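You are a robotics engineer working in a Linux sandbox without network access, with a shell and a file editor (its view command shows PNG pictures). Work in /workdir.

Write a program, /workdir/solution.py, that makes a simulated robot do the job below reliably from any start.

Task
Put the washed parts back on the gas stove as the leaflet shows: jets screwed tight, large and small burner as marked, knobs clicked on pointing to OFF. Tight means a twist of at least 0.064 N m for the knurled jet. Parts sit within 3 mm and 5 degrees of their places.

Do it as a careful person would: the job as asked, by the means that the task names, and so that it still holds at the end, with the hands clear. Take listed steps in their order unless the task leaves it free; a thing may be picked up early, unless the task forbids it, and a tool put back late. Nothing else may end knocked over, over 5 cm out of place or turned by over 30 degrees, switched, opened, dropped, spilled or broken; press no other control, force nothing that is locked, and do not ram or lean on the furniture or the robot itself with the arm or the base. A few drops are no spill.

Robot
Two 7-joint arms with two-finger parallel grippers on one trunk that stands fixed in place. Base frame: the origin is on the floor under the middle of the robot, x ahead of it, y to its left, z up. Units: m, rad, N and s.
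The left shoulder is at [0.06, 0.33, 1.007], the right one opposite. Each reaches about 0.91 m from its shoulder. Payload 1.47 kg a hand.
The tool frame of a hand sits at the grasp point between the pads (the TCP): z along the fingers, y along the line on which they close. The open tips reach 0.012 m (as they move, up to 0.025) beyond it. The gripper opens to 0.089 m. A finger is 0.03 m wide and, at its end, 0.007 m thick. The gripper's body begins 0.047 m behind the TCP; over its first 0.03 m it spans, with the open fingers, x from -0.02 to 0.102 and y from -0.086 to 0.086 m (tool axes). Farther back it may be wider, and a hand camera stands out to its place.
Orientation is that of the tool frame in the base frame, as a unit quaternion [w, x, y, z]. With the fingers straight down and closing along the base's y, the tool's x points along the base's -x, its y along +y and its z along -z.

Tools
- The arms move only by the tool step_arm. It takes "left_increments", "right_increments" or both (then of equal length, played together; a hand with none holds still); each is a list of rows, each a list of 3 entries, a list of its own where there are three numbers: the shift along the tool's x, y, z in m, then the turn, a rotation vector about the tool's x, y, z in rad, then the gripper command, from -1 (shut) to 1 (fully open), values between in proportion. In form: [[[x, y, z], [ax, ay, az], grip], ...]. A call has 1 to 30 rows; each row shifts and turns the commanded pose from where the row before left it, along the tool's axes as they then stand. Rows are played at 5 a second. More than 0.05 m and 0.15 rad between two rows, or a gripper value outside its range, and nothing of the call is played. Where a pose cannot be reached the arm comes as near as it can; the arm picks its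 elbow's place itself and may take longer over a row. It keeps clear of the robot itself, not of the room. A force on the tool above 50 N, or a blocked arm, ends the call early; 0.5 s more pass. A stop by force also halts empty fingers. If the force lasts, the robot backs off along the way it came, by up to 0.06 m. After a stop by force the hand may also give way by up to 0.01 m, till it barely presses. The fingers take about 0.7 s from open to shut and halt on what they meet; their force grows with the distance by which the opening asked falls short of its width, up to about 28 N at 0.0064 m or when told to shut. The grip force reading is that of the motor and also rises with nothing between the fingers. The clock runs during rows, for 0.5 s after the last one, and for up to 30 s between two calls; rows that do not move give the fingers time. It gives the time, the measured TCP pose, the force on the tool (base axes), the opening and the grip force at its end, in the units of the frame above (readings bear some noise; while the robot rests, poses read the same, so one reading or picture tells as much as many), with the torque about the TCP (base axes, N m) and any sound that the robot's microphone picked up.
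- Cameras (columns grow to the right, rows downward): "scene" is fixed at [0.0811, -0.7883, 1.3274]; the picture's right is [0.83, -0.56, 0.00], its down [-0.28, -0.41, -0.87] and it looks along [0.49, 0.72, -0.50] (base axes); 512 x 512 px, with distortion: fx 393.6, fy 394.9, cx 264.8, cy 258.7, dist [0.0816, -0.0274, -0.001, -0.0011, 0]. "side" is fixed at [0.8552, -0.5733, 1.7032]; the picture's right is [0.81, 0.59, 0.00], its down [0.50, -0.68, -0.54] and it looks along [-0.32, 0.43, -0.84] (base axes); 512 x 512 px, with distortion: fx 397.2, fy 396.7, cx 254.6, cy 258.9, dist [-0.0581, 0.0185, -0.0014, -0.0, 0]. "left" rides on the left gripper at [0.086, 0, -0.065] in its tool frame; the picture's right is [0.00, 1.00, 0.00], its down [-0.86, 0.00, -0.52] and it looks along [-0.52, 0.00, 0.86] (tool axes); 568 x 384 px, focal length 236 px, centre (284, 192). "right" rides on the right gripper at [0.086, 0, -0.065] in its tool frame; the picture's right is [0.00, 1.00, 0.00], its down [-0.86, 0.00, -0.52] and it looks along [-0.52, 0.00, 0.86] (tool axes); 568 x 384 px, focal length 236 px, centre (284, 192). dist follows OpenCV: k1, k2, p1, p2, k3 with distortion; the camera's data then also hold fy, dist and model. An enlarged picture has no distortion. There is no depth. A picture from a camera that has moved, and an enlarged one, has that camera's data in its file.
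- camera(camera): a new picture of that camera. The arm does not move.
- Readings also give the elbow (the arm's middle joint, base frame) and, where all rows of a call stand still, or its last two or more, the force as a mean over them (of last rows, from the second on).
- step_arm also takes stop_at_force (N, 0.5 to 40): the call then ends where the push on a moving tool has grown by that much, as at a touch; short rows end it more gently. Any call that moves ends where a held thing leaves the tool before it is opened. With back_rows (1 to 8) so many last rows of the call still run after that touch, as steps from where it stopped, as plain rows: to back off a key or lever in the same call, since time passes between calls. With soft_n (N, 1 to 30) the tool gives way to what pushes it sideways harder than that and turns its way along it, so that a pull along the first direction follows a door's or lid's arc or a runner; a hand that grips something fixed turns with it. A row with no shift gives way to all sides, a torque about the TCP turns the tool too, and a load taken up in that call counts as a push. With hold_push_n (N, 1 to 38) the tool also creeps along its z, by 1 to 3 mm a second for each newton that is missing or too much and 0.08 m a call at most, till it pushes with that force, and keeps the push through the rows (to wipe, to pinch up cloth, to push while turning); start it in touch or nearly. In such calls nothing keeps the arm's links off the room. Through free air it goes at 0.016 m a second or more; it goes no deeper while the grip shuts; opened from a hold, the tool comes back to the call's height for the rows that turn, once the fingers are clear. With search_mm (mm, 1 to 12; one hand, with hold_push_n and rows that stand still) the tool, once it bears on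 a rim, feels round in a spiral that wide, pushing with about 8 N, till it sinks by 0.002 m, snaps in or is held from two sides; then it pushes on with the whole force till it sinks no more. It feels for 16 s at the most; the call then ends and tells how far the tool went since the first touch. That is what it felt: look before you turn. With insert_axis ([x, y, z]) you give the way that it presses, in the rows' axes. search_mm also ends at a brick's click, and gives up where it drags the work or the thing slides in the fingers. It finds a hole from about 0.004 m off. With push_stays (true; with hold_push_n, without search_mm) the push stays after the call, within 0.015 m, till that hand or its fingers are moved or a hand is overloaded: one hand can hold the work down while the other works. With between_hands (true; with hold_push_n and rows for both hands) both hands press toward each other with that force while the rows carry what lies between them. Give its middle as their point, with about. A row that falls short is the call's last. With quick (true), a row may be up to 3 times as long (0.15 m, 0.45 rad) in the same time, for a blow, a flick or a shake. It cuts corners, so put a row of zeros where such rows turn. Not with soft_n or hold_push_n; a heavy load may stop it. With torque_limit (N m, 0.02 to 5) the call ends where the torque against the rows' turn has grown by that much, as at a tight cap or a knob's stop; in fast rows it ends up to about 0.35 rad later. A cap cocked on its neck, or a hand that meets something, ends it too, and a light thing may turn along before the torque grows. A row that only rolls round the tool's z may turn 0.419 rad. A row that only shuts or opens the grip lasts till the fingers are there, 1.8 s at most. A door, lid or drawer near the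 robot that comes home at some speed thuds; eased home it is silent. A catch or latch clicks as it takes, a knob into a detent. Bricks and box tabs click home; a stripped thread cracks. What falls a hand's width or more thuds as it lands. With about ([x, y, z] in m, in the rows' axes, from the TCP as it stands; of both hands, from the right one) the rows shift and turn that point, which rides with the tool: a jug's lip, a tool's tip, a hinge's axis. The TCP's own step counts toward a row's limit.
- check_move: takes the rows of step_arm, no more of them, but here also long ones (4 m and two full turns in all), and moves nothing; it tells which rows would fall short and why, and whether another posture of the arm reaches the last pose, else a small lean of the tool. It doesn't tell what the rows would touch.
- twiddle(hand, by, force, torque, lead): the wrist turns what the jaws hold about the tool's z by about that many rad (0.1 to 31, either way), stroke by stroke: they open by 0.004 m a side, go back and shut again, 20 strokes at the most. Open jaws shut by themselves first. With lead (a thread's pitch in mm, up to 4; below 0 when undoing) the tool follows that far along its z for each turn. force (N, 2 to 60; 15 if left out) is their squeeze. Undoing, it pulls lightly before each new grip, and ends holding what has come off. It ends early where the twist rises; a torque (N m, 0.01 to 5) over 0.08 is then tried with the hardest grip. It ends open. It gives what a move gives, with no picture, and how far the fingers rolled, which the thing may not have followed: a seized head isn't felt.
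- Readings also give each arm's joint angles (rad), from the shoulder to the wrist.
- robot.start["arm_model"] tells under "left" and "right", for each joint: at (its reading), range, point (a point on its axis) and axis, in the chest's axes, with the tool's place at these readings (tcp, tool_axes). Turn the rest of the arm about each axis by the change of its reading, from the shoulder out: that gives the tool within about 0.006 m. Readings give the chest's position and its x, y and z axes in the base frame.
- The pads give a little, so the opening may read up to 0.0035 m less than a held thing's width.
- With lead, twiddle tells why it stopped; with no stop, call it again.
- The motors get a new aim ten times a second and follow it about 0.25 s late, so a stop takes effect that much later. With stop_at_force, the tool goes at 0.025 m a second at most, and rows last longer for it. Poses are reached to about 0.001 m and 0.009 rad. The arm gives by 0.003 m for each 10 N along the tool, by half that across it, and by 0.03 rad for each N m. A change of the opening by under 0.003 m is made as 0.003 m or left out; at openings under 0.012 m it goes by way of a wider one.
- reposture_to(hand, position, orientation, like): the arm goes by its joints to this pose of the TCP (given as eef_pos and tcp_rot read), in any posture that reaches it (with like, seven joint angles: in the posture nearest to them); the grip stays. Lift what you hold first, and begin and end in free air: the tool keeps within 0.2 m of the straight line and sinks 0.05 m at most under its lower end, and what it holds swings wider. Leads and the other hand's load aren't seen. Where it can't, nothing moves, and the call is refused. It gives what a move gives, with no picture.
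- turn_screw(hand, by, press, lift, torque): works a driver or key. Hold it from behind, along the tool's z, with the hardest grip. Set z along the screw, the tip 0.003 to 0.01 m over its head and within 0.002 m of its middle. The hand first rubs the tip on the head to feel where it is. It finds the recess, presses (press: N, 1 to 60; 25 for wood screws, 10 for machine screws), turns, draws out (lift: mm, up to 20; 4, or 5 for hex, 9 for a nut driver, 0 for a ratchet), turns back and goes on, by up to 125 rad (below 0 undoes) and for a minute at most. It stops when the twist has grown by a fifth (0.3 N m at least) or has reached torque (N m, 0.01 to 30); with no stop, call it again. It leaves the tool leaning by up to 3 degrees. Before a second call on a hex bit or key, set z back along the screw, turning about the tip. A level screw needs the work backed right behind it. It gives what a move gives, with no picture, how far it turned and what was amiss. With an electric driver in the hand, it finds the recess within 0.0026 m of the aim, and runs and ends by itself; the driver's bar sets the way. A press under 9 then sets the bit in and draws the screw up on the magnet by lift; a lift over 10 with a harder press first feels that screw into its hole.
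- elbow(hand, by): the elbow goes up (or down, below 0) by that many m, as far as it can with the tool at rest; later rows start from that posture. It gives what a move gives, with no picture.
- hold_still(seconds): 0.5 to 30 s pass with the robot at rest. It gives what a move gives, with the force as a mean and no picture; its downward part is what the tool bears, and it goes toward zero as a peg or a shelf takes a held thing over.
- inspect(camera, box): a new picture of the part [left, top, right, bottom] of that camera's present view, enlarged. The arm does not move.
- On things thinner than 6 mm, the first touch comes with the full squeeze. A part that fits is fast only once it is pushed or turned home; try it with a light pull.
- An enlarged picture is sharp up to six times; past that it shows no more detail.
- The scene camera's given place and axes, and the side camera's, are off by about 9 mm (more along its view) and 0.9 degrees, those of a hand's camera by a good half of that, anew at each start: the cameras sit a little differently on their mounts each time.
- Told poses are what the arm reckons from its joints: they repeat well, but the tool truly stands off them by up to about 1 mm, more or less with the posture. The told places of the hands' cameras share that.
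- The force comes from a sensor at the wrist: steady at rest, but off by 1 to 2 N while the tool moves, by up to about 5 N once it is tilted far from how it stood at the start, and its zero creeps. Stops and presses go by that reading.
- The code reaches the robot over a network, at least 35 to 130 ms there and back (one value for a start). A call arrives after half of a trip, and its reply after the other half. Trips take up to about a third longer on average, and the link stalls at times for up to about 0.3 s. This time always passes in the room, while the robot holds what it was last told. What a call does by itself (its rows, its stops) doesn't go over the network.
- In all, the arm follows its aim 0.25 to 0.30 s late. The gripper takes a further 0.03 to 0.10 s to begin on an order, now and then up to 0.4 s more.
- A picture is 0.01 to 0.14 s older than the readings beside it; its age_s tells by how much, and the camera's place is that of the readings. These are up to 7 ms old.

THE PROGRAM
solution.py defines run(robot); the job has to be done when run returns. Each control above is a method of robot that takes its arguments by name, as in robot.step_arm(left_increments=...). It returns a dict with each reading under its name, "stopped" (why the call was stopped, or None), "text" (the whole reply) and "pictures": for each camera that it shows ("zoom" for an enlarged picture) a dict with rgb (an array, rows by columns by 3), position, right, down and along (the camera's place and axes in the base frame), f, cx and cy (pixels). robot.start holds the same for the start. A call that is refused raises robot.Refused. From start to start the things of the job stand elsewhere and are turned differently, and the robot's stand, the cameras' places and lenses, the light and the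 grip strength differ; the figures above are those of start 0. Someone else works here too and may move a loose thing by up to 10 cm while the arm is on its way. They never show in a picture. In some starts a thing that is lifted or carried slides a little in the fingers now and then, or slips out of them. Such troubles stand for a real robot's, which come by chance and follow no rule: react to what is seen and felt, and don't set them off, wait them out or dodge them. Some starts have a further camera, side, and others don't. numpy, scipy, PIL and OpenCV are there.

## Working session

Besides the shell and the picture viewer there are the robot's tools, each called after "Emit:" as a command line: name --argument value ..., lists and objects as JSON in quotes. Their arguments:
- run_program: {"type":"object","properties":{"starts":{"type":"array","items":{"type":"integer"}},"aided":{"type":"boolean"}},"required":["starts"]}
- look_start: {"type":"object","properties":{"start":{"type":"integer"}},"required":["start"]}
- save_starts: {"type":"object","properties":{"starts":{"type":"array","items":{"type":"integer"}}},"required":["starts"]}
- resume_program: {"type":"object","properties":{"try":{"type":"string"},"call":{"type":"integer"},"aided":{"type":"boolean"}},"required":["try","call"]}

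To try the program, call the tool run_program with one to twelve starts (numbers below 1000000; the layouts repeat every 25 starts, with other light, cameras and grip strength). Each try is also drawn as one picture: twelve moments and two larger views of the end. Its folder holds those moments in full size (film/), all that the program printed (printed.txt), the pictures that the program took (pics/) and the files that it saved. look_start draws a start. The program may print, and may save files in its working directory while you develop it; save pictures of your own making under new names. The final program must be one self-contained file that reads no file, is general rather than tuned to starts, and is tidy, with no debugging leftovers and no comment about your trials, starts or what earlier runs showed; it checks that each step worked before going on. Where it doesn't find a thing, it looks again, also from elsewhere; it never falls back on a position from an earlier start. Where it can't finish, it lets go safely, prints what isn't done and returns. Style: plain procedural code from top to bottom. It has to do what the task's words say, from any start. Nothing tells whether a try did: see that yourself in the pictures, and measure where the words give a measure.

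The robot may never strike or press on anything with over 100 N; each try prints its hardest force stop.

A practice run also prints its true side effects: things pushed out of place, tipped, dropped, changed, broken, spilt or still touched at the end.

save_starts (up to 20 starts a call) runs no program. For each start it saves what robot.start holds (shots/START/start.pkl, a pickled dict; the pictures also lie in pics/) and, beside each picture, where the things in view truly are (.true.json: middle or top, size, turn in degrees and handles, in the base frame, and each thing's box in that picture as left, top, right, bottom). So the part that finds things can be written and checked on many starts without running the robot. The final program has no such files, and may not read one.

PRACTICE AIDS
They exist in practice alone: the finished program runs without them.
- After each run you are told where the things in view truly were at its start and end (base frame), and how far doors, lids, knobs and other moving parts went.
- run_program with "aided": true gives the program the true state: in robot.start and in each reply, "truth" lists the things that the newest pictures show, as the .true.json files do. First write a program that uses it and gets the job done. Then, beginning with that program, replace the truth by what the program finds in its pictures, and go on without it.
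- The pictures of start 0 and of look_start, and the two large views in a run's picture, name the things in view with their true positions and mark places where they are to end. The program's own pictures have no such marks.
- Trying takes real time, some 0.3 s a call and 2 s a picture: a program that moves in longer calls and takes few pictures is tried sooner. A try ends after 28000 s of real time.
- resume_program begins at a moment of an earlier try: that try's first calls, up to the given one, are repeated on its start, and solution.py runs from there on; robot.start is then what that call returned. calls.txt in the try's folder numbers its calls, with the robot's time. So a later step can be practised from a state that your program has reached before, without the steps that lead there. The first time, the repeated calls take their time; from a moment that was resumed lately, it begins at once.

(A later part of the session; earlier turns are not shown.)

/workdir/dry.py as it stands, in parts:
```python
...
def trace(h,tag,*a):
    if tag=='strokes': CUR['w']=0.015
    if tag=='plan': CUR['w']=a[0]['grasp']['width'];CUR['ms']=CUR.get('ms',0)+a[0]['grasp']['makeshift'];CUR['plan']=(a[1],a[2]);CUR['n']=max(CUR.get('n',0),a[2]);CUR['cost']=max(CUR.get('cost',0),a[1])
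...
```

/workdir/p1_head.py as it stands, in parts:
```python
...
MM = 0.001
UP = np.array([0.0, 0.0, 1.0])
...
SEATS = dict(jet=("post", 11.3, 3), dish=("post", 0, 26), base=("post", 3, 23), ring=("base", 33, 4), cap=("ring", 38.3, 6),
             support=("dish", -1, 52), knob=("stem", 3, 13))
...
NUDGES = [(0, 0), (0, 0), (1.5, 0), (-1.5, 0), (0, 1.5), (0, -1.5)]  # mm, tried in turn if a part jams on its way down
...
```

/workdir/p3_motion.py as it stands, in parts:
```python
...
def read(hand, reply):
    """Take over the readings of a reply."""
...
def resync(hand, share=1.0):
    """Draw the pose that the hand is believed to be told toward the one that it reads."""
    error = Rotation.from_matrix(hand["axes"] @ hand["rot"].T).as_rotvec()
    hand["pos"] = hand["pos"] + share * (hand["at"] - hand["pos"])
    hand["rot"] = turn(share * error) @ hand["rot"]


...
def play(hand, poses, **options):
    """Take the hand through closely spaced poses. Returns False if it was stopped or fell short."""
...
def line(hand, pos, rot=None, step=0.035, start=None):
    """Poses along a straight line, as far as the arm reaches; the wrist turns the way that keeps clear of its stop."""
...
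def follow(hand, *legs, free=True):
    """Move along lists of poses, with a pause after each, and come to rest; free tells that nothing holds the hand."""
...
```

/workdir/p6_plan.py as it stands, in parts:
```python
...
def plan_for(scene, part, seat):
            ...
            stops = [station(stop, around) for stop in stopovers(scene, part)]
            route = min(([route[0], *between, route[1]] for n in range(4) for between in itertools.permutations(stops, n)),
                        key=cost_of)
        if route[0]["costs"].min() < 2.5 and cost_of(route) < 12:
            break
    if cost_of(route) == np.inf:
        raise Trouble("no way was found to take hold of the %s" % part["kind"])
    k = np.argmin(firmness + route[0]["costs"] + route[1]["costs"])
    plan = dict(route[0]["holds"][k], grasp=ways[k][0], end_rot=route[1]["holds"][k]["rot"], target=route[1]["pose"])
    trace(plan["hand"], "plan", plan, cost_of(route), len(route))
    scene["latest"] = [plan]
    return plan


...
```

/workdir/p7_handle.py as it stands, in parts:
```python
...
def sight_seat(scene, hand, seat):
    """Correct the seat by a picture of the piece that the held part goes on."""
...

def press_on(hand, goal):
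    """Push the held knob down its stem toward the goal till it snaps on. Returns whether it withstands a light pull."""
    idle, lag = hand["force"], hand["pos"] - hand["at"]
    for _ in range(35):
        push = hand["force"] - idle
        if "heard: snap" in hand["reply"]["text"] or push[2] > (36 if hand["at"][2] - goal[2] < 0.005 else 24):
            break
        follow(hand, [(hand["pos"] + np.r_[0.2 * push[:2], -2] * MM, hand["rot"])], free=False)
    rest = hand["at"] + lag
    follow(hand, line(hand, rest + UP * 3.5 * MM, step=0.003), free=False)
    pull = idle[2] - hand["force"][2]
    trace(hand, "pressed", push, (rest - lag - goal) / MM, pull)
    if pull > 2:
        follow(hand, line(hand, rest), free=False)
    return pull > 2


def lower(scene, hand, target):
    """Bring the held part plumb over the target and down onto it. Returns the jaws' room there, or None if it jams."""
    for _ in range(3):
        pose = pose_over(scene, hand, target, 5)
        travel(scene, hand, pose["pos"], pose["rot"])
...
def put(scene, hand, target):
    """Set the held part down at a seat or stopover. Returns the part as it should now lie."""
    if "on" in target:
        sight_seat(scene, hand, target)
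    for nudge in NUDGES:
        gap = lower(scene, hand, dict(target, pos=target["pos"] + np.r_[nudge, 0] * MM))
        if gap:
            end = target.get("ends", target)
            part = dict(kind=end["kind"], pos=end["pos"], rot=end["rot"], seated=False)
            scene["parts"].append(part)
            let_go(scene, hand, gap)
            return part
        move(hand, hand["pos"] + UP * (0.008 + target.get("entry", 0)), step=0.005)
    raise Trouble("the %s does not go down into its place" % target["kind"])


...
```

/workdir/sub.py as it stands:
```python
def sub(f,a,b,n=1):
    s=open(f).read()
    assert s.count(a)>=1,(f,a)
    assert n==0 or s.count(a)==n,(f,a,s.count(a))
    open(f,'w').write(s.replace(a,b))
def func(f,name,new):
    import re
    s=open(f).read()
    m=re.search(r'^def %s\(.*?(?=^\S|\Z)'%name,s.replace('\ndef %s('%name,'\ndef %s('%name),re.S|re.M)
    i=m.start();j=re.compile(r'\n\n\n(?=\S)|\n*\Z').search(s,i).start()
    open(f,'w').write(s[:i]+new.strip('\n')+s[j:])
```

Emit:
run_program --starts '[0,1,2,3,4,6,8,9]'

```text
start 0: the program ran to its end; ended at 284 s after 188 calls; force stops 0; side effects: none; picture: runs/033_start0/film.png
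truly, at the start (base frame, m): gas stove middle [0.669, -0.01, 0.787], turned -90.0 degrees; drip dish middle [0.485, 0.286, 0.756], turned -108.0 degrees; large burner base middle [0.739, -0.453, 0.767], turned 43.0 degrees; large flame ring middle [0.623, 0.416, 0.755], turned -150.0 degrees; large burner cap middle [0.53, -0.44, 0.756], turned -90.0 degrees; pan support middle [0.715, 0.285, 0.782], turned -90.0 degrees; drip dish middle [0.504, -0.304, 0.756], turned 81.0 degrees; small burner base middle [0.754, 0.41, 0.767], turned 26.0 degrees; small flame ring middle [0.624, -0.435, 0.755], turned 1.0 degrees; small burner cap middle [0.46, 0.42, 0.756], turned -176.0 degrees; pan support middle [0.715, -0.305, 0.782], turned -90.0 degrees; knurled jet middle [0.517, 0.151, 0.759], turned 71.0 degrees; gas knob middle [0.444, 0.031, 0.757], turned 43.0 degrees; knurled jet middle [0.464, 0.141, 0.759], turned 3.0 degrees; gas knob middle [0.466, -0.146, 0.761], turned -114.0 degrees
truly, at the end (base frame, m): gas stove middle [0.669, -0.01, 0.787], turned -90.0 degrees; drip dish middle [0.485, 0.286, 0.756], turned -108.0 degrees; large burner base middle [0.739, -0.453, 0.767], turned 43.0 degrees; large flame ring middle [0.623, 0.416, 0.755], turned -150.0 degrees; large burner cap middle [0.53, -0.44, 0.756], turned -90.0 degrees; pan support middle [0.715, 0.285, 0.782], turned -90.0 degrees; drip dish middle [0.504, -0.304, 0.756], turned 81.0 degrees; small burner base middle [0.754, 0.41, 0.767], turned 26.0 degrees; small flame ring middle [0.624, -0.435, 0.755], turned 1.0 degrees; small burner cap middle [0.46, 0.42, 0.756], turned -176.0 degrees; pan support middle [0.715, -0.305, 0.782], turned -90.0 degrees; knurled jet middle [0.517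, 0.151, 0.759], turned 71.0 degrees; gas knob middle [0.573, 0.036, 0.821], turned -90.0 degrees; knurled jet middle [0.464, 0.141, 0.759], turned 3.0 degrees; gas knob middle [0.466, -0.146, 0.761], turned -114.0 degrees; draining board middle [0.63, -0.01, 0.748], turned -90.0 degrees
_search [ 0.1 -1. ] -> [-1.4 -1.2  0.4] [0.1 0.9 1.2] 8.9
_wiggle [-0.9 -0.4] -> [-1.  -0.7  7.2] [-0.2  0.1 -0.2] 5.6
_search [1.6 1.9] -> [ 0.  -0.4  0.2] [-0.6 -0.1  0.9] 6.7
_wiggle [ 1.4 -0.7] -> [ 0.7 -1.  11.5] [-6.1 -2.2 11.5] 14.2
_search [-0.9  1.3] -> [-0.9  0.3 -0.1] [-0.2 -0.1  0.7] 4.6
final search -> [-0.3 -0.   0.1] [ 0.  -0.5  0.6]
pressed True [-0.7  0.1 -1.4]
  DONE 283.8

start 1: the program ran to its end; ended at 276 s after 182 calls; force stops 0; side effects: none; picture: runs/033_start1/film.png
truly, at the start (base frame, m): gas stove middle [0.718, -0.068, 0.787], turned -90.0 degrees; drip dish middle [0.583, 0.222, 0.756], turned -90.0 degrees; large burner base middle [0.795, -0.498, 0.767], turned -90.0 degrees; large flame ring middle [0.659, 0.363, 0.755], turned 152.0 degrees; large burner cap middle [0.607, -0.487, 0.756], turned -43.0 degrees; pan support middle [0.889, 0.258, 0.779], turned -93.0 degrees; drip dish middle [0.584, -0.358, 0.756], turned -90.0 degrees; small burner base middle [0.767, 0.384, 0.767], turned -70.0 degrees; small flame ring middle [0.721, -0.501, 0.755], turned 110.0 degrees; small burner cap middle [0.529, 0.356, 0.756], turned 129.0 degrees; pan support middle [0.764, -0.363, 0.782], turned -90.0 degrees; knurled jet middle [0.493, -0.076, 0.749], turned -101.0 degrees; gas knob middle [0.516, 0.07, 0.761], turned -96.0 degrees; knurled jet middle [0.561, 0.027, 0.759], turned 44.0 degrees; gas knob middle [0.492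, -0.151, 0.757], turned -99.0 degrees
truly, at the end (base frame, m): gas stove middle [0.718, -0.068, 0.787], turned -90.0 degrees; drip dish middle [0.583, 0.222, 0.756], turned -90.0 degrees; large burner base middle [0.795, -0.498, 0.767], turned -90.0 degrees; large flame ring middle [0.659, 0.363, 0.755], turned 152.0 degrees; large burner cap middle [0.607, -0.487, 0.756], turned -43.0 degrees; pan support middle [0.889, 0.258, 0.779], turned -93.0 degrees; drip dish middle [0.584, -0.358, 0.756], turned -90.0 degrees; small burner base middle [0.767, 0.384, 0.767], turned -70.0 degrees; small flame ring middle [0.721, -0.501, 0.755], turned 110.0 degrees; small burner cap middle [0.529, 0.356, 0.756], turned 129.0 degrees; pan support middle [0.764, -0.363, 0.782], turned -90.0 degrees; knurled jet middle [0.493, -0.076, 0.749], turned -101.0 degrees; gas knob middle [0.622, -0.022, 0.821], turned -90.0 degrees; knurled jet middle [0.561, 0.027, 0.759], turned 44.0 degrees; gas knob middle [0.492, -0.151, 0.757], turned -99.0 degrees; draining board middle [0.679, -0.068, 0.748], turned -90.0 degrees
_search [ 0.2 -1. ] -> [-0.7 -0.2 -0.3] [ 0.3 -0.3  0.6] 5.4
_wiggle [0.4 0.9] -> [-0.2  0.5  8. ] [-1.5 -1.6  0.3] 7.5
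_search [-1.3  2.1] -> [-0.7 -0.2 -0.1] [0.3 0.1 0.6] 7.1
_wiggle [-1.3 -0.9] -> [-1.2 -0.4  7.7] [2.  2.3 0.4] 7.5
_search [ 0.8 -1.4] -> [-0.4 -0.4 -0. ] [ 0.1 -0.5  0.3] 5.5
final search -> [-1.3 -0.8 -0. ] [0.3 0.6 0.9]
pressed True [-1.1 -0.2 -1.5]
  DONE 275.8

start 2: the program ran to its end; ended at 281 s after 191 calls; force stops 0; side effects: none; picture: runs/033_start2/film.png
truly, at the start (base frame, m): gas stove middle [0.719, -0.11, 0.787], turned -90.0 degrees; drip dish middle [0.585, 0.18, 0.756], turned -90.0 degrees; large burner base middle [0.767, -0.55, 0.767], turned 73.0 degrees; large flame ring middle [0.715, 0.336, 0.755], turned -62.0 degrees; large burner cap middle [0.536, -0.557, 0.756], turned -7.0 degrees; pan support middle [0.765, 0.185, 0.782], turned -90.0 degrees; drip dish middle [0.585, -0.4, 0.756], turned -90.0 degrees; small burner base middle [0.795, 0.32, 0.767], turned -90.0 degrees; small flame ring middle [0.649, -0.528, 0.755], turned -88.0 degrees; small burner cap middle [0.59, 0.326, 0.756], turned -33.0 degrees; pan support middle [0.765, -0.405, 0.782], turned -90.0 degrees; knurled jet middle [0.537, -0.302, 0.759], turned 80.0 degrees; gas knob middle [0.516, 0.044, 0.761], turned -137.0 degrees; knurled jet middle [0.495, -0.081, 0.749], turned -4.0 degrees; gas knob middle [0.55, -0.209, 0.761], turned 60.0 degrees; draining board middle [0.68, -0.11, 0.748], turned -90.0 degrees
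truly, at the end (base frame, m): gas stove middle [0.719, -0.11, 0.787], turned -90.0 degrees; drip dish middle [0.585, 0.18, 0.756], turned -90.0 degrees; large burner base middle [0.767, -0.55, 0.767], turned 73.0 degrees; large flame ring middle [0.715, 0.336, 0.755], turned -62.0 degrees; large burner cap middle [0.536, -0.557, 0.756], turned -7.0 degrees; pan support middle [0.765, 0.185, 0.782], turned -90.0 degrees; drip dish middle [0.585, -0.4, 0.756], turned -90.0 degrees; small burner base middle [0.795, 0.32, 0.767], turned -90.0 degrees; small flame ring middle [0.649, -0.528, 0.755], turned -88.0 degrees; small burner cap middle [0.59, 0.326, 0.756], turned -33.0 degrees; pan support middle [0.765, -0.405, 0.782], turned -90.0 degrees; knurled jet middle [0.537, -0.302, 0.759], turned 80.0 degrees; gas knob middle [0.516, 0.044, 0.761], turned -137.0 degrees; knurled jet middle [0.495, -0.081, 0.749], turned -4.0 degrees; gas knob middle [0.623, -0.156, 0.821], turned -90.0 degrees; draining board middle [0.68, -0.11, 0.748], turned -90.0 degrees
_search [0.4 0.9] -> [-0.7 -0.8 -1. ] [ 0.3 -0.1  1.3] 6.5
_wiggle [-0.9  0.4] -> [-1.5 -0.6  7.8] [0.3 0.1 0.3] 5.6
_search [-1.7  1.9] -> [-1.2 -0.2 -1. ] [ 0.2 -0.5  1.4] 4.6
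_wiggle [-1.6 -0.1] -> [-1.7 -0.8  6.7] [0.3 0.  0.5] 5.5
_search [-1.6 -0.2] -> [-2.  -0.9 -1. ] [0.7 0.4 1.2] 8.4
final search -> [-0.8 -0.6 -1.3] [-0.2  0.4  0.6]
pressed True [-1.1 -0.7 -2.4]
  DONE 281.2

start 3: the program ran to its end; ended at 327 s after 214 calls; force stops 0; side effects: none; picture: runs/033_start3/film.png
truly, at the start (base frame, m): gas stove middle [0.719, -0.11, 0.787], turned -90.0 degrees; drip dish middle [0.585, 0.18, 0.756], turned -90.0 degrees; large burner base middle [0.759, -0.531, 0.767], turned -80.0 degrees; large flame ring middle [0.669, 0.319, 0.755], turned -148.0 degrees; large burner cap middle [0.537, -0.543, 0.756], turned -29.0 degrees; pan support middle [0.765, 0.185, 0.782], turned -90.0 degrees; drip dish middle [0.585, -0.4, 0.756], turned -90.0 degrees; small burner base middle [0.849, 0.334, 0.767], turned -136.0 degrees; small flame ring middle [0.68, -0.533, 0.755], turned 54.0 degrees; small burner cap middle [0.495, 0.31, 0.752], turned -107.0 degrees; pan support middle [0.765, -0.405, 0.782], turned -90.0 degrees; knurled jet middle [0.495, -0.152, 0.749], turned -116.0 degrees; gas knob middle [0.495, 0.074, 0.757], turned 9.0 degrees; knurled jet middle [0.558, -0.243, 0.759], turned 96.0 degrees; gas knob middle [0.539, -0.195, 0.761], turned 102.0 degrees; draining board middle [0.68, -0.11, 0.748], turned -90.0 degrees
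truly, at the end (base frame, m): gas stove middle [0.719, -0.11, 0.787], turned -90.0 degrees; drip dish middle [0.585, 0.18, 0.756], turned -90.0 degrees; large burner base middle [0.759, -0.531, 0.767], turned -80.0 degrees; large flame ring middle [0.669, 0.319, 0.755], turned -148.0 degrees; large burner cap middle [0.537, -0.543, 0.756], turned -29.0 degrees; pan support middle [0.765, 0.185, 0.782], turned -90.0 degrees; drip dish middle [0.585, -0.4, 0.756], turned -90.0 degrees; small burner base middle [0.849, 0.334, 0.767], turned -136.0 degrees; small flame ring middle [0.68, -0.533, 0.755], turned 54.0 degrees; small burner cap middle [0.495, 0.31, 0.752], turned -107.0 degrees; pan support middle [0.765, -0.405, 0.782], turned -90.0 degrees; knurled jet middle [0.495, -0.152, 0.749], turned -116.0 degrees; gas knob middle [0.495, 0.074, 0.757], turned 9.0 degrees; knurled jet middle [0.558, -0.243, 0.759], turned 96.0 degrees; gas knob middle [0.623, -0.156, 0.821], turned -90.0 degrees; draining board middle [0.68, -0.11, 0.748], turned -90.0 degrees
_search [0.2 1. ] -> [-0.4  0.4 -1.1] [-0.2 -0.7 -0.3] 4.8
_wiggle [-0.3  1. ] -> [-0.4  0.8  6.6] [-1.9 -2.3  0. ] 7.5
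_search [-2.5 -0.1] -> [-0.4  0.6 -0.9] [-0.7 -0.3  0.3] 10.7
_wiggle [-1.4  0.7] -> [-1.1  0.6  6.1] [-0.1 -0.4 -0.3] 5.7
_search [-1.2  1.1] -> [-0.7 -0.  -1. ] [-0.4 -0.7  0.3] 6.3
final search -> [-0.4 -0.1 -1. ] [-0.3 -0.4  0.7]
pressed True [-0.8  0.2 -2.3]
  DONE 326.9

start 4: the program ran to its end; ended at 380 s after 266 calls; force stops 0; side effects: none; picture: runs/033_start4/film.png
truly, at the start (base frame, m): gas stove middle [0.669, -0.06, 0.787], turned -90.0 degrees; drip dish middle [0.535, 0.23, 0.756], turned -90.0 degrees; large burner base middle [0.797, -0.511, 0.767], turned -156.0 degrees; large flame ring middle [0.451, 0.394, 0.754], turned 98.0 degrees; large burner cap middle [0.544, -0.475, 0.756], turned 131.0 degrees; pan support middle [0.715, 0.235, 0.782], turned -90.0 degrees; drip dish middle [0.535, -0.35, 0.756], turned -90.0 degrees; small burner base middle [0.777, 0.376, 0.767], turned 80.0 degrees; small flame ring middle [0.441, -0.481, 0.751], turned -89.0 degrees; small burner cap middle [0.643, 0.377, 0.756], turned 60.0 degrees; pan support middle [0.715, -0.355, 0.782], turned -90.0 degrees; knurled jet middle [0.502, -0.137, 0.759], turned -128.0 degrees; gas knob middle [0.489, 0.126, 0.761], turned -89.0 degrees; knurled jet middle [0.463, -0.071, 0.759], turned 20.0 degrees; gas knob middle [0.487, -0.243, 0.761], turned 66.0 degrees; draining board middle [0.63, -0.06, 0.748], turned -90.0 degrees
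truly, at the end (base frame, m): gas stove middle [0.669, -0.06, 0.787], turned -90.0 degrees; drip dish middle [0.535, 0.23, 0.756], turned -90.0 degrees; large burner base middle [0.797, -0.511, 0.767], turned -156.0 degrees; large flame ring middle [0.451, 0.394, 0.754], turned 98.0 degrees; large burner cap middle [0.544, -0.475, 0.756], turned 131.0 degrees; pan support middle [0.715, 0.235, 0.782], turned -90.0 degrees; drip dish middle [0.535, -0.35, 0.756], turned -90.0 degrees; small burner base middle [0.777, 0.376, 0.767], turned 80.0 degrees; small flame ring middle [0.441, -0.481, 0.751], turned -89.0 degrees; small burner cap middle [0.643, 0.377, 0.756], turned 60.0 degrees; pan support middle [0.715, -0.355, 0.782], turned -90.0 degrees; knurled jet middle [0.502, -0.137, 0.759], turned -128.0 degrees; gas knob middle [0.489, 0.126, 0.761], turned -89.0 degrees; knurled jet middle [0.463, -0.071, 0.759], turned 20.0 degrees; gas knob middle [0.573, -0.106, 0.821], turned -90.0 degrees; draining board middle [0.63, -0.06, 0.748], turned -90.0 degrees
Trying again: the knob is not where it was
_search [ 0.5 -0.9] -> [-0.7 -0.6 -0.5] [-0.4 -0.1  1.4] 6.5
_wiggle [-0.9  0.4] -> [-0.7  0.1  6.5] [ 0.1 -0.4 -0.5] 5.7
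_search [0.8 2.4] -> [-0.3  0.9 -0.5] [-0.6 -0.2  0.8] 6.4
_wiggle [-1.5 -0.7] -> [-0.8 -0.4  6.5] [1.8 1.  0.1] 7.5
_search [1.3 1. ] -> [ 0.4  0.4 -0.9] [-0.6 -0.5  0.8] 4.8
final search -> [-0.3 -0.7 -0.8] [-0.2  0.2  1.4]
pressed True [ 0.2 -0.1 -2.4]
  DONE 379.7

start 6: the program ran to its end; ended at 287 s after 191 calls; force stops 0; side effects: none; picture: runs/033_start6/film.png
truly, at the start (base frame, m): gas stove middle [0.627, -0.066, 0.787], turned -89.0 degrees; drip dish middle [0.488, 0.221, 0.756], turned -89.0 degrees; large burner base middle [0.73, -0.5, 0.767], turned -93.0 degrees; large flame ring middle [0.604, 0.384, 0.755], turned 78.0 degrees; large burner cap middle [0.495, -0.499, 0.756], turned -89.0 degrees; pan support middle [0.668, 0.229, 0.782], turned -89.0 degrees; drip dish middle [0.498, -0.359, 0.756], turned -89.0 degrees; small burner base middle [0.696, 0.365, 0.767], turned -89.0 degrees; small flame ring middle [0.605, -0.497, 0.755], turned -89.0 degrees; small burner cap middle [0.498, 0.364, 0.756], turned -152.0 degrees; pan support middle [0.678, -0.361, 0.782], turned -89.0 degrees; knurled jet middle [0.439, -0.238, 0.759], turned -82.0 degrees; gas knob middle [0.425, 0.012, 0.761], turned 77.0 degrees; knurled jet middle [0.432, 0.108, 0.759], turned -65.0 degrees; gas knob middle [0.406, -0.185, 0.758], turned 108.0 degrees; draining board middle [0.588, -0.067, 0.748], turned -89.0 degrees
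truly, at the end (base frame, m): gas stove middle [0.627, -0.066, 0.787], turned -89.0 degrees; drip dish middle [0.488, 0.221, 0.756], turned -89.0 degrees; large burner base middle [0.73, -0.5, 0.767], turned -93.0 degrees; large flame ring middle [0.604, 0.384, 0.755], turned 78.0 degrees; large burner cap middle [0.495, -0.499, 0.756], turned -89.0 degrees; pan support middle [0.668, 0.229, 0.782], turned -89.0 degrees; drip dish middle [0.498, -0.359, 0.756], turned -89.0 degrees; small burner base middle [0.696, 0.365, 0.767], turned -89.0 degrees; small flame ring middle [0.605, -0.497, 0.755], turned -89.0 degrees; small burner cap middle [0.498, 0.364, 0.756], turned -152.0 degrees; pan support middle [0.678, -0.361, 0.782], turned -89.0 degrees; knurled jet middle [0.439, -0.238, 0.759], turned -82.0 degrees; gas knob middle [0.53, -0.022, 0.821], turned -89.0 degrees; knurled jet middle [0.432, 0.108, 0.759], turned -65.0 degrees; gas knob middle [0.406, -0.185, 0.758], turned 108.0 degrees; draining board middle [0.588, -0.067, 0.748], turned -89.0 degrees
_search [ 0.4 -0.9] -> [-1.4 -1.4  0.3] [0.2 0.4 0.9] 9.0
_wiggle [-0.6  0.8] -> [-0.7 -0.1  7. ] [ 0.4 -2.7  1.2] 7.2
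_search [-0.8  2.4] -> [-1.  -0.7 -0.4] [-0.2  0.1  0.6] 9.4
_wiggle [ 0.5 -1.5] -> [-0.  -0.8  6.5] [-0.8  0.5  0.3] 7.3
_search [-1.6  0.4] -> [-1.7 -1.  -0.4] [0.4 0.8 1. ] 8.5
final search -> [-0.7 -0.2 -0.8] [-0.1 -0.1  0.5]
pressed True [-0.8 -0.5 -1.8]
  DONE 287.0

start 8: the program ran to its end; ended at 286 s after 193 calls; force stops 0; side effects: none; picture: runs/033_start8/film.png
truly, at the start (base frame, m): gas stove middle [0.719, -0.06, 0.787], turned -90.0 degrees; drip dish middle [0.585, 0.23, 0.756], turned -90.0 degrees; large burner base middle [0.795, -0.49, 0.767], turned -90.0 degrees; large flame ring middle [0.695, 0.385, 0.755], turned -61.0 degrees; large burner cap middle [0.563, -0.5, 0.756], turned 138.0 degrees; pan support middle [0.765, 0.235, 0.782], turned -90.0 degrees; drip dish middle [0.585, -0.35, 0.756], turned -90.0 degrees; small burner base middle [0.836, 0.365, 0.767], turned 77.0 degrees; small flame ring middle [0.721, -0.492, 0.755], turned -90.0 degrees; small burner cap middle [0.58, 0.394, 0.756], turned 99.0 degrees; pan support middle [0.765, -0.355, 0.782], turned -90.0 degrees; knurled jet middle [0.534, -0.197, 0.759], turned -88.0 degrees; gas knob middle [0.506, 0.106, 0.761], turned 13.0 degrees; knurled jet middle [0.487, -0.242, 0.747], turned 94.0 degrees; gas knob middle [0.53, -0.139, 0.761], turned -162.0 degrees; draining board middle [0.68, -0.06, 0.748], turned -90.0 degrees
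truly, at the end (base frame, m): gas stove middle [0.719, -0.06, 0.787], turned -90.0 degrees; drip dish middle [0.585, 0.23, 0.756], turned -90.0 degrees; large burner base middle [0.795, -0.49, 0.767], turned -90.0 degrees; large flame ring middle [0.695, 0.385, 0.755], turned -61.0 degrees; large burner cap middle [0.563, -0.5, 0.756], turned 138.0 degrees; pan support middle [0.765, 0.235, 0.782], turned -90.0 degrees; drip dish middle [0.585, -0.35, 0.756], turned -90.0 degrees; small burner base middle [0.836, 0.365, 0.767], turned 77.0 degrees; small flame ring middle [0.721, -0.492, 0.755], turned -90.0 degrees; small burner cap middle [0.58, 0.394, 0.756], turned 99.0 degrees; pan support middle [0.765, -0.355, 0.782], turned -90.0 degrees; knurled jet middle [0.534, -0.197, 0.759], turned -88.0 degrees; gas knob middle [0.623, -0.014, 0.821], turned -90.0 degrees; knurled jet middle [0.487, -0.242, 0.747], turned 94.0 degrees; gas knob middle [0.53, -0.139, 0.761], turned -162.0 degrees; draining board middle [0.68, -0.06, 0.748], turned -90.0 degrees
_search [ 1.  -0.1] -> [-0.5  0.2 -0.5] [-1.   0.   1.1] 5.9
_wiggle [-0.7 -0.7] -> [-0.9  0.2  6.4] [-0.5  0.4  0.2] 7.4
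_search [-2.   1.4] -> [-1.4  0.6 -0.5] [-0.4  0.   1.1] 6.4
_wiggle [-1.3  1. ] -> [-1.4  1.   7.8] [ 2.  -1.  -0.3] 7.5
_search [-0.6 -1.5] -> [-1.8 -0.5 -0. ] [0.5 0.9 1.7] 8.7
final search -> [-0.8  0.1 -0.5] [-0.3 -0.2  0.6]
pressed True [-1.3  0.4 -1.9]
  DONE 285.5

start 9: the program ran to its end; ended at 293 s after 196 calls; force stops 0; side effects: none; picture: runs/033_start9/film.png
truly, at the start (base frame, m): gas stove middle [0.619, -0.01, 0.787], turned -90.0 degrees; drip dish middle [0.504, 0.298, 0.756], turned 86.0 degrees; large burner base middle [0.744, -0.456, 0.767], turned 73.0 degrees; large flame ring middle [0.618, 0.444, 0.755], turned -128.0 degrees; large burner cap middle [0.517, -0.464, 0.756], turned -17.0 degrees; pan support middle [0.665, 0.285, 0.782], turned -90.0 degrees; drip dish middle [0.445, -0.334, 0.756], turned -178.0 degrees; small burner base middle [0.695, 0.42, 0.767], turned -90.0 degrees; small flame ring middle [0.609, -0.429, 0.755], turned -179.0 degrees; small burner cap middle [0.48, 0.42, 0.756], turned -90.0 degrees; pan support middle [0.665, -0.305, 0.782], turned -90.0 degrees; knurled jet middle [0.448, 0.058, 0.759], turned -163.0 degrees; gas knob middle [0.41, -0.019, 0.761], turned 41.0 degrees; knurled jet middle [0.456, 0.184, 0.759], turned -34.0 degrees; gas knob middle [0.421, -0.151, 0.761], turned 50.0 degrees; draining board middle [0.58, -0.01, 0.748], turned -90.0 degrees
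truly, at the end (base frame, m): gas stove middle [0.619, -0.01, 0.787], turned -90.0 degrees; drip dish middle [0.504, 0.298, 0.756], turned 86.0 degrees; large burner base middle [0.744, -0.456, 0.767], turned 73.0 degrees; large flame ring middle [0.618, 0.444, 0.755], turned -128.0 degrees; large burner cap middle [0.517, -0.464, 0.756], turned -17.0 degrees; pan support middle [0.665, 0.285, 0.782], turned -90.0 degrees; drip dish middle [0.445, -0.334, 0.756], turned -178.0 degrees; small burner base middle [0.695, 0.42, 0.767], turned -90.0 degrees; small flame ring middle [0.609, -0.429, 0.755], turned -179.0 degrees; small burner cap middle [0.48, 0.42, 0.756], turned -90.0 degrees; pan support middle [0.665, -0.305, 0.782], turned -90.0 degrees; knurled jet middle [0.448, 0.058, 0.759], turned -163.0 degrees; gas knob middle [0.523, 0.036, 0.821], turned -91.0 degrees; knurled jet middle [0.456, 0.184, 0.759], turned -34.0 degrees; gas knob middle [0.421, -0.151, 0.761], turned 50.0 degrees; draining board middle [0.58, -0.01, 0.748], turned -90.0 degrees
_search [-0.8 -0.6] -> [-1.9 -0.9 -0.2] [0.3 0.4 1. ] 8.9
_wiggle [0.6 0.8] -> [-0.4  0.8  7.3] [-3.1 -1.2  1. ] 7.5
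_search [-0.1 -2.5] -> [-1.   0.4 -0.6] [-0.3 -0.1  0.7] 7.0
_wiggle [ 1.4 -0.8] -> [ 0.5 -0.3 11.2] [-7.4 -3.2 12.2] 12.5
_search [-1.2  1.1] -> [-1.9 -0.7 -0.5] [0.4 0.4 0.7] 9.1
final search -> [-0.6  0.1 -0.4] [-0.2 -0.4  1. ]
pressed True [-0.9  0.3 -1.8]
  DONE 293.1
```

```bash
cd /workdir; grep -h "search_mm" runs/033_start0/log.txt runs/033_start9/log.txt | cut -c1-520; grep -h "pressed" runs/033*/log.txt; tac runs/033_start0/log.txt | awk '/TEXT/{print;exit} {print}' | tac | cut -c1-230
```

```text
   196.4 r n2 at [0.5738 0.0346 0.853 ] h-0 t1 err [ -1.    0.1 -14.1] F [-0.4  1.4  0.9] T [-0.01 -0.01  0.  ] w 9.9 q [37 36 -2 85  1 57 34] e0.00 est 0.555 [  0  57 -35] {'hold_push_n': 8, 'search_mm': 3} stopped in row 2 (right hand): it sank and bears again, or is held from two sides; the com the right tool went since the first touch: [-0.0011, -0.0005, 0.0003]
   219.4 r n2 at [0.5751 0.0354 0.8528] h-0 t-0 err [ -0.6  -2.1 -13.8] F [-0.7  0.9  1.4] T [-0.03 -0.02  0.02] w 9.9 q [36 38 -1 82  1 60 34] e0.00 est 0.564 [  1  60 -35] {'hold_push_n': 8, 'search_mm': 3} stopped in row 2 (right hand): it sank and bears again, or is held from two sides; the com the right tool went since the first touch: [-0.0018, -0.0019, -0.0129]
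   248.7 r n2 at [0.5742 0.0362 0.8525] h0 t0 err [ -0.2  -0.9 -14.9] F [ 0.2 -0.4  1.5] T [-0.07 -0.02  0.01] w 9.9 q [37 38 -1 83  1 59 35] e0.00 est 0.562 [  0  59 -36] {'hold_push_n': 8, 'search_mm': 3} stopped in row 2 (right hand): it sank and bears again, or is held from two sides; the com the right tool went since the first touch: [-0.0004, -0.0004, -0.0117]
   259.2 r n2 at [0.5749 0.0359 0.8527] h0 t0 err [  0.2   1.5 -14. ] F [-0.1  0.1  1.2] T [-0.02  0.    0.  ] w 9.9 q [36 38 -1 83  1 59 35] e0.00 est 0.562 [  0  59 -35] {'hold_push_n': 8, 'search_mm': 3} stopped in row 2 (right hand): it sank and bears again, or is held from two sides; the com the right tool went since the first touch: [-0.0007, 0.0007, -0.0113]
   199.4 r n2 at [0.5205 0.0354 0.8524] h-0 t1 err [ -0.2   0.1 -15.8] F [0.3 0.9 0.9] T [0.   0.   0.02] w 10.0 q [45 28 -8 99  6 51 35] e0.01 est 0.511 [  1  51 -38] {'hold_push_n': 8, 'search_mm': 3} stopped in row 2 (right hand): it sank and bears again, or is held from two sides; the com the right tool went since the first touch: [-0.0012, -0.001, 0.0003]
   224.8 r n2 at [0.5212 0.0366 0.852 ] h-1 t0 err [ -2.3   3.6 -16. ] F [ 0.1 -0.1  1.8] T [-0.04  0.05  0.01] w 10.0 q [44 29 -7 98  5 53 36] e0.01 est 0.517 [  1  53 -38] {'hold_push_n': 8, 'search_mm': 3} stopped in row 2 (right hand): it sank and bears again, or is held from two sides; the com the right tool went since the first touch: [-0.0024, 0.003, -0.013]
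   257.2 r n2 at [0.5205 0.0356 0.8522] h-1 t1 err [ -1.1  -0.7 -15.7] F [0.5 0.4 0.5] T [-0.02 -0.01  0.01] w 10.0 q [43 28 -6 99  5 51 36] e0.01 est 0.511 [  1  51 -38] {'hold_push_n': 8, 'search_mm': 3} stopped in row 2 (right hand): it sank and bears again, or is held from two sides; the com the right tool went since the first touch: [-0.0013, -0.0012, 0.0003]
   268.4 r n2 at [0.5217 0.0363 0.8522] h-1 t0 err [ -1.3   0.7 -16.1] F [-0.1  0.1  1.2] T [-0.03 -0.01  0.01] w 10.0 q [43 29 -6 97  4 53 36] e0.01 est 0.519 [  1  53 -39] {'hold_push_n': 8, 'search_mm': 3} stopped in row 2 (right hand): it sank and bears again, or is held from two sides; the com the right tool went since the first touch: [-0.0011, 0.0001, -0.0117]
# r pressed [-2.7 -1.9 16.5] [-0.7854 -0.0477 -1.4221] 5.0
# r pressed [-1.9 -1.8 16.1] [-1.517  -0.3846 -1.511 ] 5.0
# r pressed [-4.3 -0.8 17.4] [-1.1809 -0.8109 -2.4822] 8.4
# r pressed [-2.2 -0.1 18.2] [-0.929   0.0815 -2.3366] 4.8
# l pressed [-1.7  2.5 15.3] [-0.4745  0.227  -2.2419] 5.1
# r pressed [-2.7 -2.5 16. ] [-0.9169 -0.5707 -1.8387] 5.0
# r pressed [-1.7 -1.1 15. ] [-1.456   0.2653 -1.9333] 7.7
# r pressed [-3.  -1.8 17.7] [-1.0777  0.1819 -1.8101] 5.4
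# r TEXT 8525] | right_tcp_rot: [0.0, 1.0, 0.001, 0.003] | right_wrist_force: [-0.1, 0.1, 1.2] | right_mean force: [-1.47, -0.71, 4.81] | right_wrist_torque: [-0.02, 0.0, 0.0] | right_width: 0.0099 | right_grip_force: 28.0 | right
   260.4 r n3 at [0.5749 0.0359 0.8527] h0 t0 err [0. 0. 0.] F [-0.1  0.   0.7] T [-0.02  0.    0.  ] w 9.9 q [36 38 -1 83  1 59 35] e0.00 est 0.562 [  0  59 -35]   
   261.8 r n4 at [0.5749 0.036  0.8526] h0 t0 err [0.  0.1 1.9] F [-1.2 -0.8  3.4] T [-0.05  0.02  0.  ] w 9.9 q [36 38 -1 83  1 59 35] e0.00 est 0.562 [  0  59 -35]   
   263.2 r n4 at [0.575  0.036  0.8526] h0 t0 err [0.3 0.3 3.9] F [-2.7 -1.8  6.4] T [-0.09  0.08  0.01] w 9.9 q [36 38 -1 83  1 59 35] e0.00 est 0.562 [  0  59 -35]   
   264.6 r n4 at [0.5749 0.036  0.8526] h0 t0 err [0.7 0.6 5.9] F [-2.5 -1.4  8.6] T [-0.08  0.08  0.  ] w 9.9 q [36 38 -1 83  1 59 35] e0.00 est 0.562 [  0  59 -35]   
   266.0 r n4 at [0.5749 0.036  0.8525] h0 t0 err [1.2 0.9 7.8] F [-3.8 -2.3 11.5] T [-0.12  0.14  0.01] w 9.9 q [36 38 -1 83  1 59 35] e0.00 est 0.562 [  0  59 -35]   
   267.4 r n4 at [0.5748 0.0359 0.8525] h0 t1 err [1.9 1.3 9.8] F [-2.  -1.6 13.2] T [-0.11  0.12  0.  ] w 9.9 q [36 37 -1 83  1 58 35] e0.00 est 0.560 [  0  58 -35]   
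   268.7 r n4 at [0.5747 0.0358 0.8524] h0 t1 err [ 2.1  1.5 11.7] F [-1.7 -1.1 15. ] T [-0.09  0.08  0.  ] w 9.9 q [36 37 -1 84  1 58 35] e0.00 est 0.559 [  0  58 -35]   
   270.1 r n4 at [0.5744 0.0359 0.8512] h0 t1 err [ 2.2  1.8 12.5] F [-2.8 -1.9 17.2] T [-0.14  0.19  0.01] w 9.9 q [36 37 -1 84  1 58 35] e0.00 est 0.559 [  0  58 -35]   heard: snap
   272.5 r n9 at [0.5745 0.036  0.8512] h0 t0 err [ 0.1  0.1 -3.5] F [ 2.4  2.  -4.3] T [ 0.07 -0.16  0.  ] w 9.9 q [36 37 -1 83  1 58 35] e0.00 est 0.561 [  0  59 -35]   
# r pressed [-2.7 -1.9 16.5] [-0.7854 -0.0477 -1.4221] 5.0
   273.9 r n4 at [0.5745 0.036  0.8512] h0 t0 err [0.1 0.1 0. ] F [-0.4 -0.1  0. ] T [ 0.   -0.07  0.  ] w 9.9 q [36 38 -1 83  1 59 35] e0.00 est 0.561 [  0  59 -35]   
# r !down knob[[0.5727 0.0364 0.8096] l0.1 y0 s-1.00] [-0.6854  0.0523 -1.4221] True
   275.1 r n2 at [0.5746 0.0361 0.8512] h0 t0 err [0.2 0.2 0. ] F [0.  0.2 0.1] T [-0.03  0.    0.  ] w 26.1 q [36 38 -1 83  0 59 35] e0.00 est 0.563 [  0  59 -36]   
   276.5 r n4 at [0.5748 0.0363 0.8654] h0 t0 err [ 0.4  0.4 -0.8] F [ 0.  -0.1 -0.1] T [0.   0.   0.01] w 26.1 q [36 37 -1 82  0 61 35] e0.00 est 0.566 [  0  61 -36]   
   278.7 r n7 at [0.5748 0.0365 0.8687] h0 t0 err [ 0.4  0.6 -0.3] F [-0.2 -0.1  0.1] T [-0.01 -0.02  0.  ] w 26.1 q [36 37 -1 81  0 62 35] e0.00 est 0.567 [  0  62 -36]   
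   281.3 r n7 at [0.5748 0.0365 0.8688] h0 t0 err [ 0.4  0.6 -0.2] F [-0.1 -0.1 -0.1] T [ 0.01 -0.02  0.01] w 88.8 q [36 37 -1 81  0 62 35] e0.00 est 0.567 [  0  62 -36]   
   283.8 r n9 at [0.5284 0.0362 0.9092] h0 t0 err [ 0.8 -0.3 -0.3] F [-0.1  0.1 -0.3] T [-0.02 -0.01  0.01] w 88.8 q [39 27 -1 91  0 62 38] e0.00 est 0.538 [  0  62 -38]   
#   locate knob[[0.5729 0.037  0.8097] l0.3 y0 s0.46] knob[[0.5729 0.037  0.8098] l0.0 y0 s0.45]
# r !placed knob[[0.5729 0.037  0.8098] l0.0 y0 s0.45] [-0.1282  0.3732 -1.2584] 0.4526 True ov81
```

```bash
cd /workdir && python - <<'E'
from sub import *
func('p7_handle.py','press_on','''
def press_on(hand, goal):
    """Feel the held knob onto its stem and push it down till it snaps on. Returns whether it withstands a light pull."""
    idle = hand["force"]
    play(hand, [(hand["pos"], hand["rot"])] * 2, hold_push_n=8, search_mm=3)
    resync(hand)
    if hand["at"][2] - goal[2] > SEATS["knob"][2] * MM / 2:
        return False
    for _ in range(25):
        push = hand["force"] - idle
        if "heard: snap" in hand["reply"]["text"] or push[2] > 36:
            break
        follow(hand, [(hand["pos"] + np.r_[0.2 * push[:2], -2] * MM, hand["rot"])], free=False)
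    rest = hand["at"]
    follow(hand, line(hand, rest + UP * 3.5 * MM, step=0.003), free=False)
    fast = idle[2] - hand["force"][2] > 1.5
    trace(hand, "pressed", push, (rest - goal) / MM, idle[2] - hand["force"][2])
    if fast:
        follow(hand, line(hand, rest), free=False)
    return fast
''')
sub('p7_handle.py','''    if "on" in target:
        sight_seat(scene, hand, target)
    for nudge in NUDGES:
''','''    for nudge in NUDGES:
        if "on" in target:
            sight_seat(scene, hand, target)
''')
E
grep -H "down.*False\|TROUBLE" runs/02[689]*/log.txt runs/030*/log.txt | cut -c1-200; echo; grep -h "placed" runs/02[89]*/log.txt runs/030*/log.txt | grep False | cut -c1-200
```

```text
runs/026_start18/log.txt:# r TROUBLE the right arm was stopped on its way
runs/026_start19/log.txt:# r TROUBLE the large base is not where it was
runs/026_start20/log.txt:# r TROUBLE the right arm was stopped on its way
runs/026_start20/log.txt:# r TROUBLE the right arm was stopped on its way
runs/026_start20/log.txt:# r TROUBLE there is no room to take the small cap
runs/026_start20/log.txt:# r TROUBLE there is no room to take the small cap
runs/026_start21/log.txt:# r TROUBLE there is no room to take the small cap
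runs/026_start21/log.txt:# r TROUBLE there is no room to take the small cap
runs/026_start24/log.txt:# l TROUBLE no way was found to take hold of the small cap
runs/026_start24/log.txt:# l TROUBLE no way was found to take hold of the small cap
runs/026_start24/log.txt:# l TROUBLE no way was found to take hold of the small cap
runs/026_start24/log.txt:# l TROUBLE no way was found to take hold of the small cap
runs/028_start28/log.txt:# r TROUBLE the support is not where it was
runs/028_start30/log.txt:# l TROUBLE the small base cannot be brought to its place as it is held
runs/028_start30/log.txt:# r TROUBLE the small ring is not where it was
runs/028_start31/log.txt:# r TROUBLE the dish does not lie in the fingers as it should
runs/028_start31/log.txt:# l TROUBLE the support is not where it was
runs/029_start35/log.txt:# r !down large base[[ 0.745  -0.0248  0.8177] l0.0 y30 s-1.00] [ 0.2994 -0.1719  6.9388] False
runs/029_start35/log.txt:# r TROUBLE the knob is not where it was
runs/029_start36/log.txt:# l !down jet[[ 0.5213 -0.2117  0.8108] l0.5 y-15 s-1.00] [-0.3304  0.2173  2.2988] False
runs/029_start36/log.txt:# r TROUBLE the small ring is not where it was
runs/029_start38/log.txt:# r TROUBLE the jet is not where it was
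runs/029_start38/log.txt:# l !down jet[[ 0.6512 -0.0001  0.819 ] l90.0 y-1 s-1.00] [ 0.1751 -0.1128  4.0545] False
runs/029_start38/log.txt:# l !down jet[[ 0.651  -0.      0.8185] l90.0 y-1 s-1.00] [-0.2216 -0.2545  3.5368] False
runs/029_start38/log.txt:# l !down jet[[ 0.6526 -0.0003  0.8186] l89.9 y-1 s-1.00] [ 0.1101 -0.2819  3.6428] False
runs/029_start38/log.txt:# l !down jet[[ 0.6495 -0.0002  0.8186] l90.0 y-1 s-1.00] [-0.195  -0.2472  3.5266] False
runs/029_start38/log.txt:# l !down jet[[0.6514 0.001  0.8179] l90.0 y-1 s-1.00] [ 0.3879 -0.487   2.9472] False
runs/029_start38/log.txt:# l !down jet[[ 0.6508 -0.0017  0.8184] l90.0 y-1 s-1.00] [-0.1892 -0.1659  3.4171] False
runs/029_start38/log.txt:# l TROUBLE the jet does not go down into its place
runs/029_start38/log.txt:# l !down jet[[ 0.6504 -0.0005  0.8188] l90.1 y-1 s-1.00] [-0.6306 -0.5204  3.75  ] False
runs/029_start38/log.txt:# l !down jet[[ 0.6512 -0.0001  0.8186] l90.1 y-1 s-1.00] [ 0.0829 -0.1411  3.5574] False
runs/029_start38/log.txt:# l !down jet[[0.6527 0.0003 0.8184] l90.3 y-1 s-1.00] [0.2512 0.2202 3.5275] False
runs/029_start38/log.txt:# l !down jet[[ 0.6502 -0.0005  0.8187] l90.3 y-1 s-1.00] [ 0.6795 -0.5089  3.7207] False
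runs/029_start38/log.txt:# l !down jet[[0.6507 0.0009 0.8188] l89.7 y-2 s-1.00] [-0.2426 -0.8765  3.9586] False
runs/029_start38/log.txt:# l !down jet[[ 0.6519 -0.0022  0.8188] l89.8 y-1 s-1.00] [ 0.9288 -0.7256  3.9136] False
runs/029_start38/log.txt:# l TROUBLE the jet does not go down into its place
runs/029_start38/log.txt:# l !down jet[[ 0.6507 -0.0001  0.8178] l90.2 y-1 s-1.00] [-0.2706 -0.1005  2.9038] False
runs/029_start38/log.txt:# l !down jet[[0.6513 0.0004 0.8182] l90.2 y-1 s-1.00] [0.3216 0.3617 3.3207] False
runs/029_start38/log.txt:# l !down jet[[0.6525 0.0001 0.818 ] l90.0 y-1 s-1.00] [0.0138 0.0405 3.0323] False
runs/029_start38/log.txt:# l !down jet[[ 0.6495 -0.0003  0.8179] l90.1 y-1 s-1.00] [ 0.0074 -0.2852  3.0055] False
runs/029_start38/log.txt:# l !down jet[[0.6512 0.0018 0.8183] l90.1 y-1 s-1.00] [0.1307 0.164  3.2625] False
runs/029_start38/log.txt:# l !down jet[[ 0.6512 -0.0006  0.8181] l90.2 y-1 s-1.00] [0.174  0.9041 3.0813] False
runs/029_start38/log.txt:# l TROUBLE the jet does not go down into its place
runs/029_start38/log.txt:# l !down jet[[ 0.6511 -0.0005  0.8183] l90.3 y-0 s-1.00] [-0.0306 -0.5871  3.263 ] False
runs/029_start38/log.txt:# l !down jet[[ 0.6513 -0.0005  0.8182] l90.2 y-0 s-1.00] [ 0.2729 -0.5192  3.1928] False
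runs/029_start38/log.txt:# l !down jet[[ 0.6528 -0.0004  0.8184] l90.0 y-1 s-1.00] [ 0.241  -0.4395  3.4294] False
runs/029_start38/log.txt:# l !down jet[[0.6499 0.0003 0.8179] l90.1 y-1 s-1.00] [0.4295 0.2618 2.9971] False
runs/029_start38/log.txt:# l !down jet[[0.6512 0.0015 0.8181] l90.2 y-1 s-1.00] [0.1536 0.0445 3.0178] False
runs/029_start38/log.txt:# l !down jet[[ 0.6517 -0.0017  0.818 ] l90.2 y-1 s-1.00] [ 0.8067 -0.2722  3.1768] False
runs/029_start38/log.txt:# l TROUBLE the jet does not go down into its place
runs/029_start38/log.txt:# l !down jet[[ 0.6515 -0.0008  0.8184] l90.2 y-0 s-1.00] [ 0.394  -0.7782  3.3205] False
runs/029_start38/log.txt:# l !down jet[[0.6514 0.0003 0.818 ] l90.3 y-1 s-1.00] [0.5504 0.4666 3.0981] False
runs/029_start38/log.txt:# l !down jet[[ 0.6531 -0.0002  0.8184] l90.4 y-0 s-1.00] [ 0.6504 -0.2272  3.4694] False
runs/029_start38/log.txt:# l !down jet[[0.6495 0.     0.8183] l90.4 y-0 s-1.00] [-0.0278 -0.0129  3.289 ] False
runs/029_start38/log.txt:# l !down jet[[0.651  0.0015 0.8184] l90.5 y0 s-1.00] [-0.0306 -0.009   3.4736] False
runs/029_start38/log.txt:# l !down jet[[ 0.6516 -0.0021  0.8181] l90.5 y0 s-1.00] [ 0.5677 -0.587   3.0946] False
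runs/029_start38/log.txt:# l TROUBLE the jet does not go down into its place
runs/029_start49/log.txt:# l TROUBLE the large ring is not where it was
```

```bash
cd /workdir && cat > final.py <<'E'
import ast,re,builtins
src=''.join(open(f).read() for f in 'p1_head.py p2_vision.py p3_motion.py p4_find.py p5_scene.py p6_plan.py p7_handle.py'.split())
src='\n'.join(l for l in src.split('\n') if not l.strip().startswith('trace('))
src=src.replace(' end_rot=route[1]["holds"][k]["rot"],','')
tree=ast.parse(src)
open('solution.py','w').write(src)
loads={n.id for n in ast.walk(tree) if isinstance(n,ast.Name) and isinstance(n.ctx,ast.Load)}
top=set()
for n in tree.body:
    if isinstance(n,(ast.FunctionDef,ast.ClassDef)):
        assert n.name not in top,n.name
        top.add(n.name)
    elif isinstance(n,ast.Assign): top|={m.id for t in n.targets for m in ast.walk(t) if isinstance(m,ast.Name)}
    elif isinstance(n,(ast.Import,ast.ImportFrom)): top|={a.asname or a.name for a in n.names}
print('unused top:',top-loads)
for f in tree.body:
    if isinstance(f,ast.FunctionDef):
        st={n.id for n in ast.walk(f) if isinstance(n,ast.Name) and isinstance(n.ctx,ast.Store)}|{a.arg for a in ast.walk(f) if isinstance(a,ast.arg)}|{g.name for g in ast.walk(f) if isinstance(g,ast.FunctionDef) and g is not f}|{h.name for h in ast.walk(f) if isinstance(h,ast.ExceptHandler) and h.name}
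        ld={n.id for n in ast.walk(f) if isinstance(n,ast.Name) and isinstance(n.ctx,ast.Load)}
        if st-ld-{'_'}: print(f.name,'unused',st-ld-{'_'})
        if ld-st-top-set(dir(builtins)): print(f.name,'UNDEFINED',ld-st-top-set(dir(builtins)))
        if st&top: print(f.name,'shadows',st&top)
print(len(src.split('\n')),'lines; long:',[(i+1,len(l)) for i,l in enumerate(src.split('\n')) if len(l)>125])
print(re.findall(r'.*(?:trace|TODO|debug|open\().*',src))
E
python final.py && python -c "import solution"
```

```text
unused top: {'run'}
1630 lines; long: [(630, 126), (835, 126), (1056, 131), (1115, 129), (1127, 126), (1467, 128)]
[]
```

```bash
cd /workdir && awk 'length>120{print FILENAME":"FNR": "$0}' p1_head.py p2_vision.py p3_motion.py p4_find.py p5_scene.py p6_plan.py p7_handle.py | grep -v "trace(" | cut -c1-170; for f in p1_head p2_vision p3_motion p4_find p5_scene p6_plan p7_handle; do diff bak030/$f.py $f.py; done | cut -c1-160 | grep -c .
```

```text
p1_head.py:49: SKINS = dict(jet=(0.4, 0.6), dish=(0.6, 0.3), base=(0.88, 0.88), ring=(0.91, 1.0), cap=(0.88, 1.0), support=(0.95, 0.12),
p1_head.py:100: SEATS = dict(jet=("post", 11.3, 3), dish=("post", 0, 26), base=("post", 3, 23), ring=("base", 33, 4), cap=("ring", 38.3, 6),
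p3_motion.py:56:     """How awkward tool poses are for the arm: about 0 when easy, infinite past its limits and the slack (mm, degrees)."""
p3_motion.py:187:     """Restore the arm's usual posture, elbow on top, if the upper arm has turned past the limit; posture() counts on it."""
p3_motion.py:199:             like = np.radians([-side * outward(hand, pos - 0.25 * rot[:, 2]), 15, 0, 110, -side * swivel, bend, side * twist])
p3_motion.py:201:                 read(hand, robot.reposture_to(hand=hand["name"], position=(pos - hand["bias"]).tolist(), like=like.tolist(),
p4_find.py:59:         left, mark, right = np.nan_to_num(colours(view, placed(guess, np.dstack([x, y, 0 * x + 21]) * MM))).mean(axis=(1, 2))
p4_find.py:67:     """Rotations in which a part may lie: few for a first search, more for a fine one, and those with the given leans."""
p5_scene.py:45:                 stems = [refit(stem, [photograph(hand, middle(stem), 0.03)], 0.012, [4 * MM] * 3 + [0] * 3) for stem in stems]
p5_scene.py:190:     places = [(x, y * side, search["height"]) for k, y in enumerate(search["columns"]) for x in search["rows"][::(-1) ** k]]
p6_plan.py:48:     """The ways to hold a part, each with its cost, the TCP's pose in the part's frame and the width between the pads."""
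p6_plan.py:72:     return [(height_map(scene, margin * MM, without), gap * MM, extra) for margin, gap, extra in ((6, 8, 0), (4, 5, 1), (2, 3, 3))]
p6_plan.py:131:         return 0.2 * (hand is not scene["busy"]) + 0.7 * len(failed) ** 2 + sum(np.allclose(grasp["rot"], rot) for rot in failed)
p6_plan.py:143:             route = min([route] + [[route[0], station(tipped(stop), around)] for stop in stopovers(scene, part)], key=cost_of)
p6_plan.py:146:             route = min(([route[0], *between, route[1]] for n in range(4) for between in itertools.permutations(stops, n)),
p6_plan.py:167:     return dict(kind=kind, pos=np.r_[on[0]["pos"][:2], fixed["pos"][2] + height * MM], rot=rot, on=on[0], entry=entry * MM)
p7_handle.py:149:     found = identify(kind, views[0], np.r_[middle(part)[:2], lowest(part)], 0.015, attitudes(kind, True) + [part["rot"]])
p7_handle.py:228:     """Feel the held knob onto its stem and push it down till it snaps on. Returns whether it withstands a light pull."""
p7_handle.py:327:         return grasp["cost"] + 60 / half + strain(hand, *stroke(hand, jet, grasp, half)).max() + 2 * (hand is not scene["busy"])
220
```

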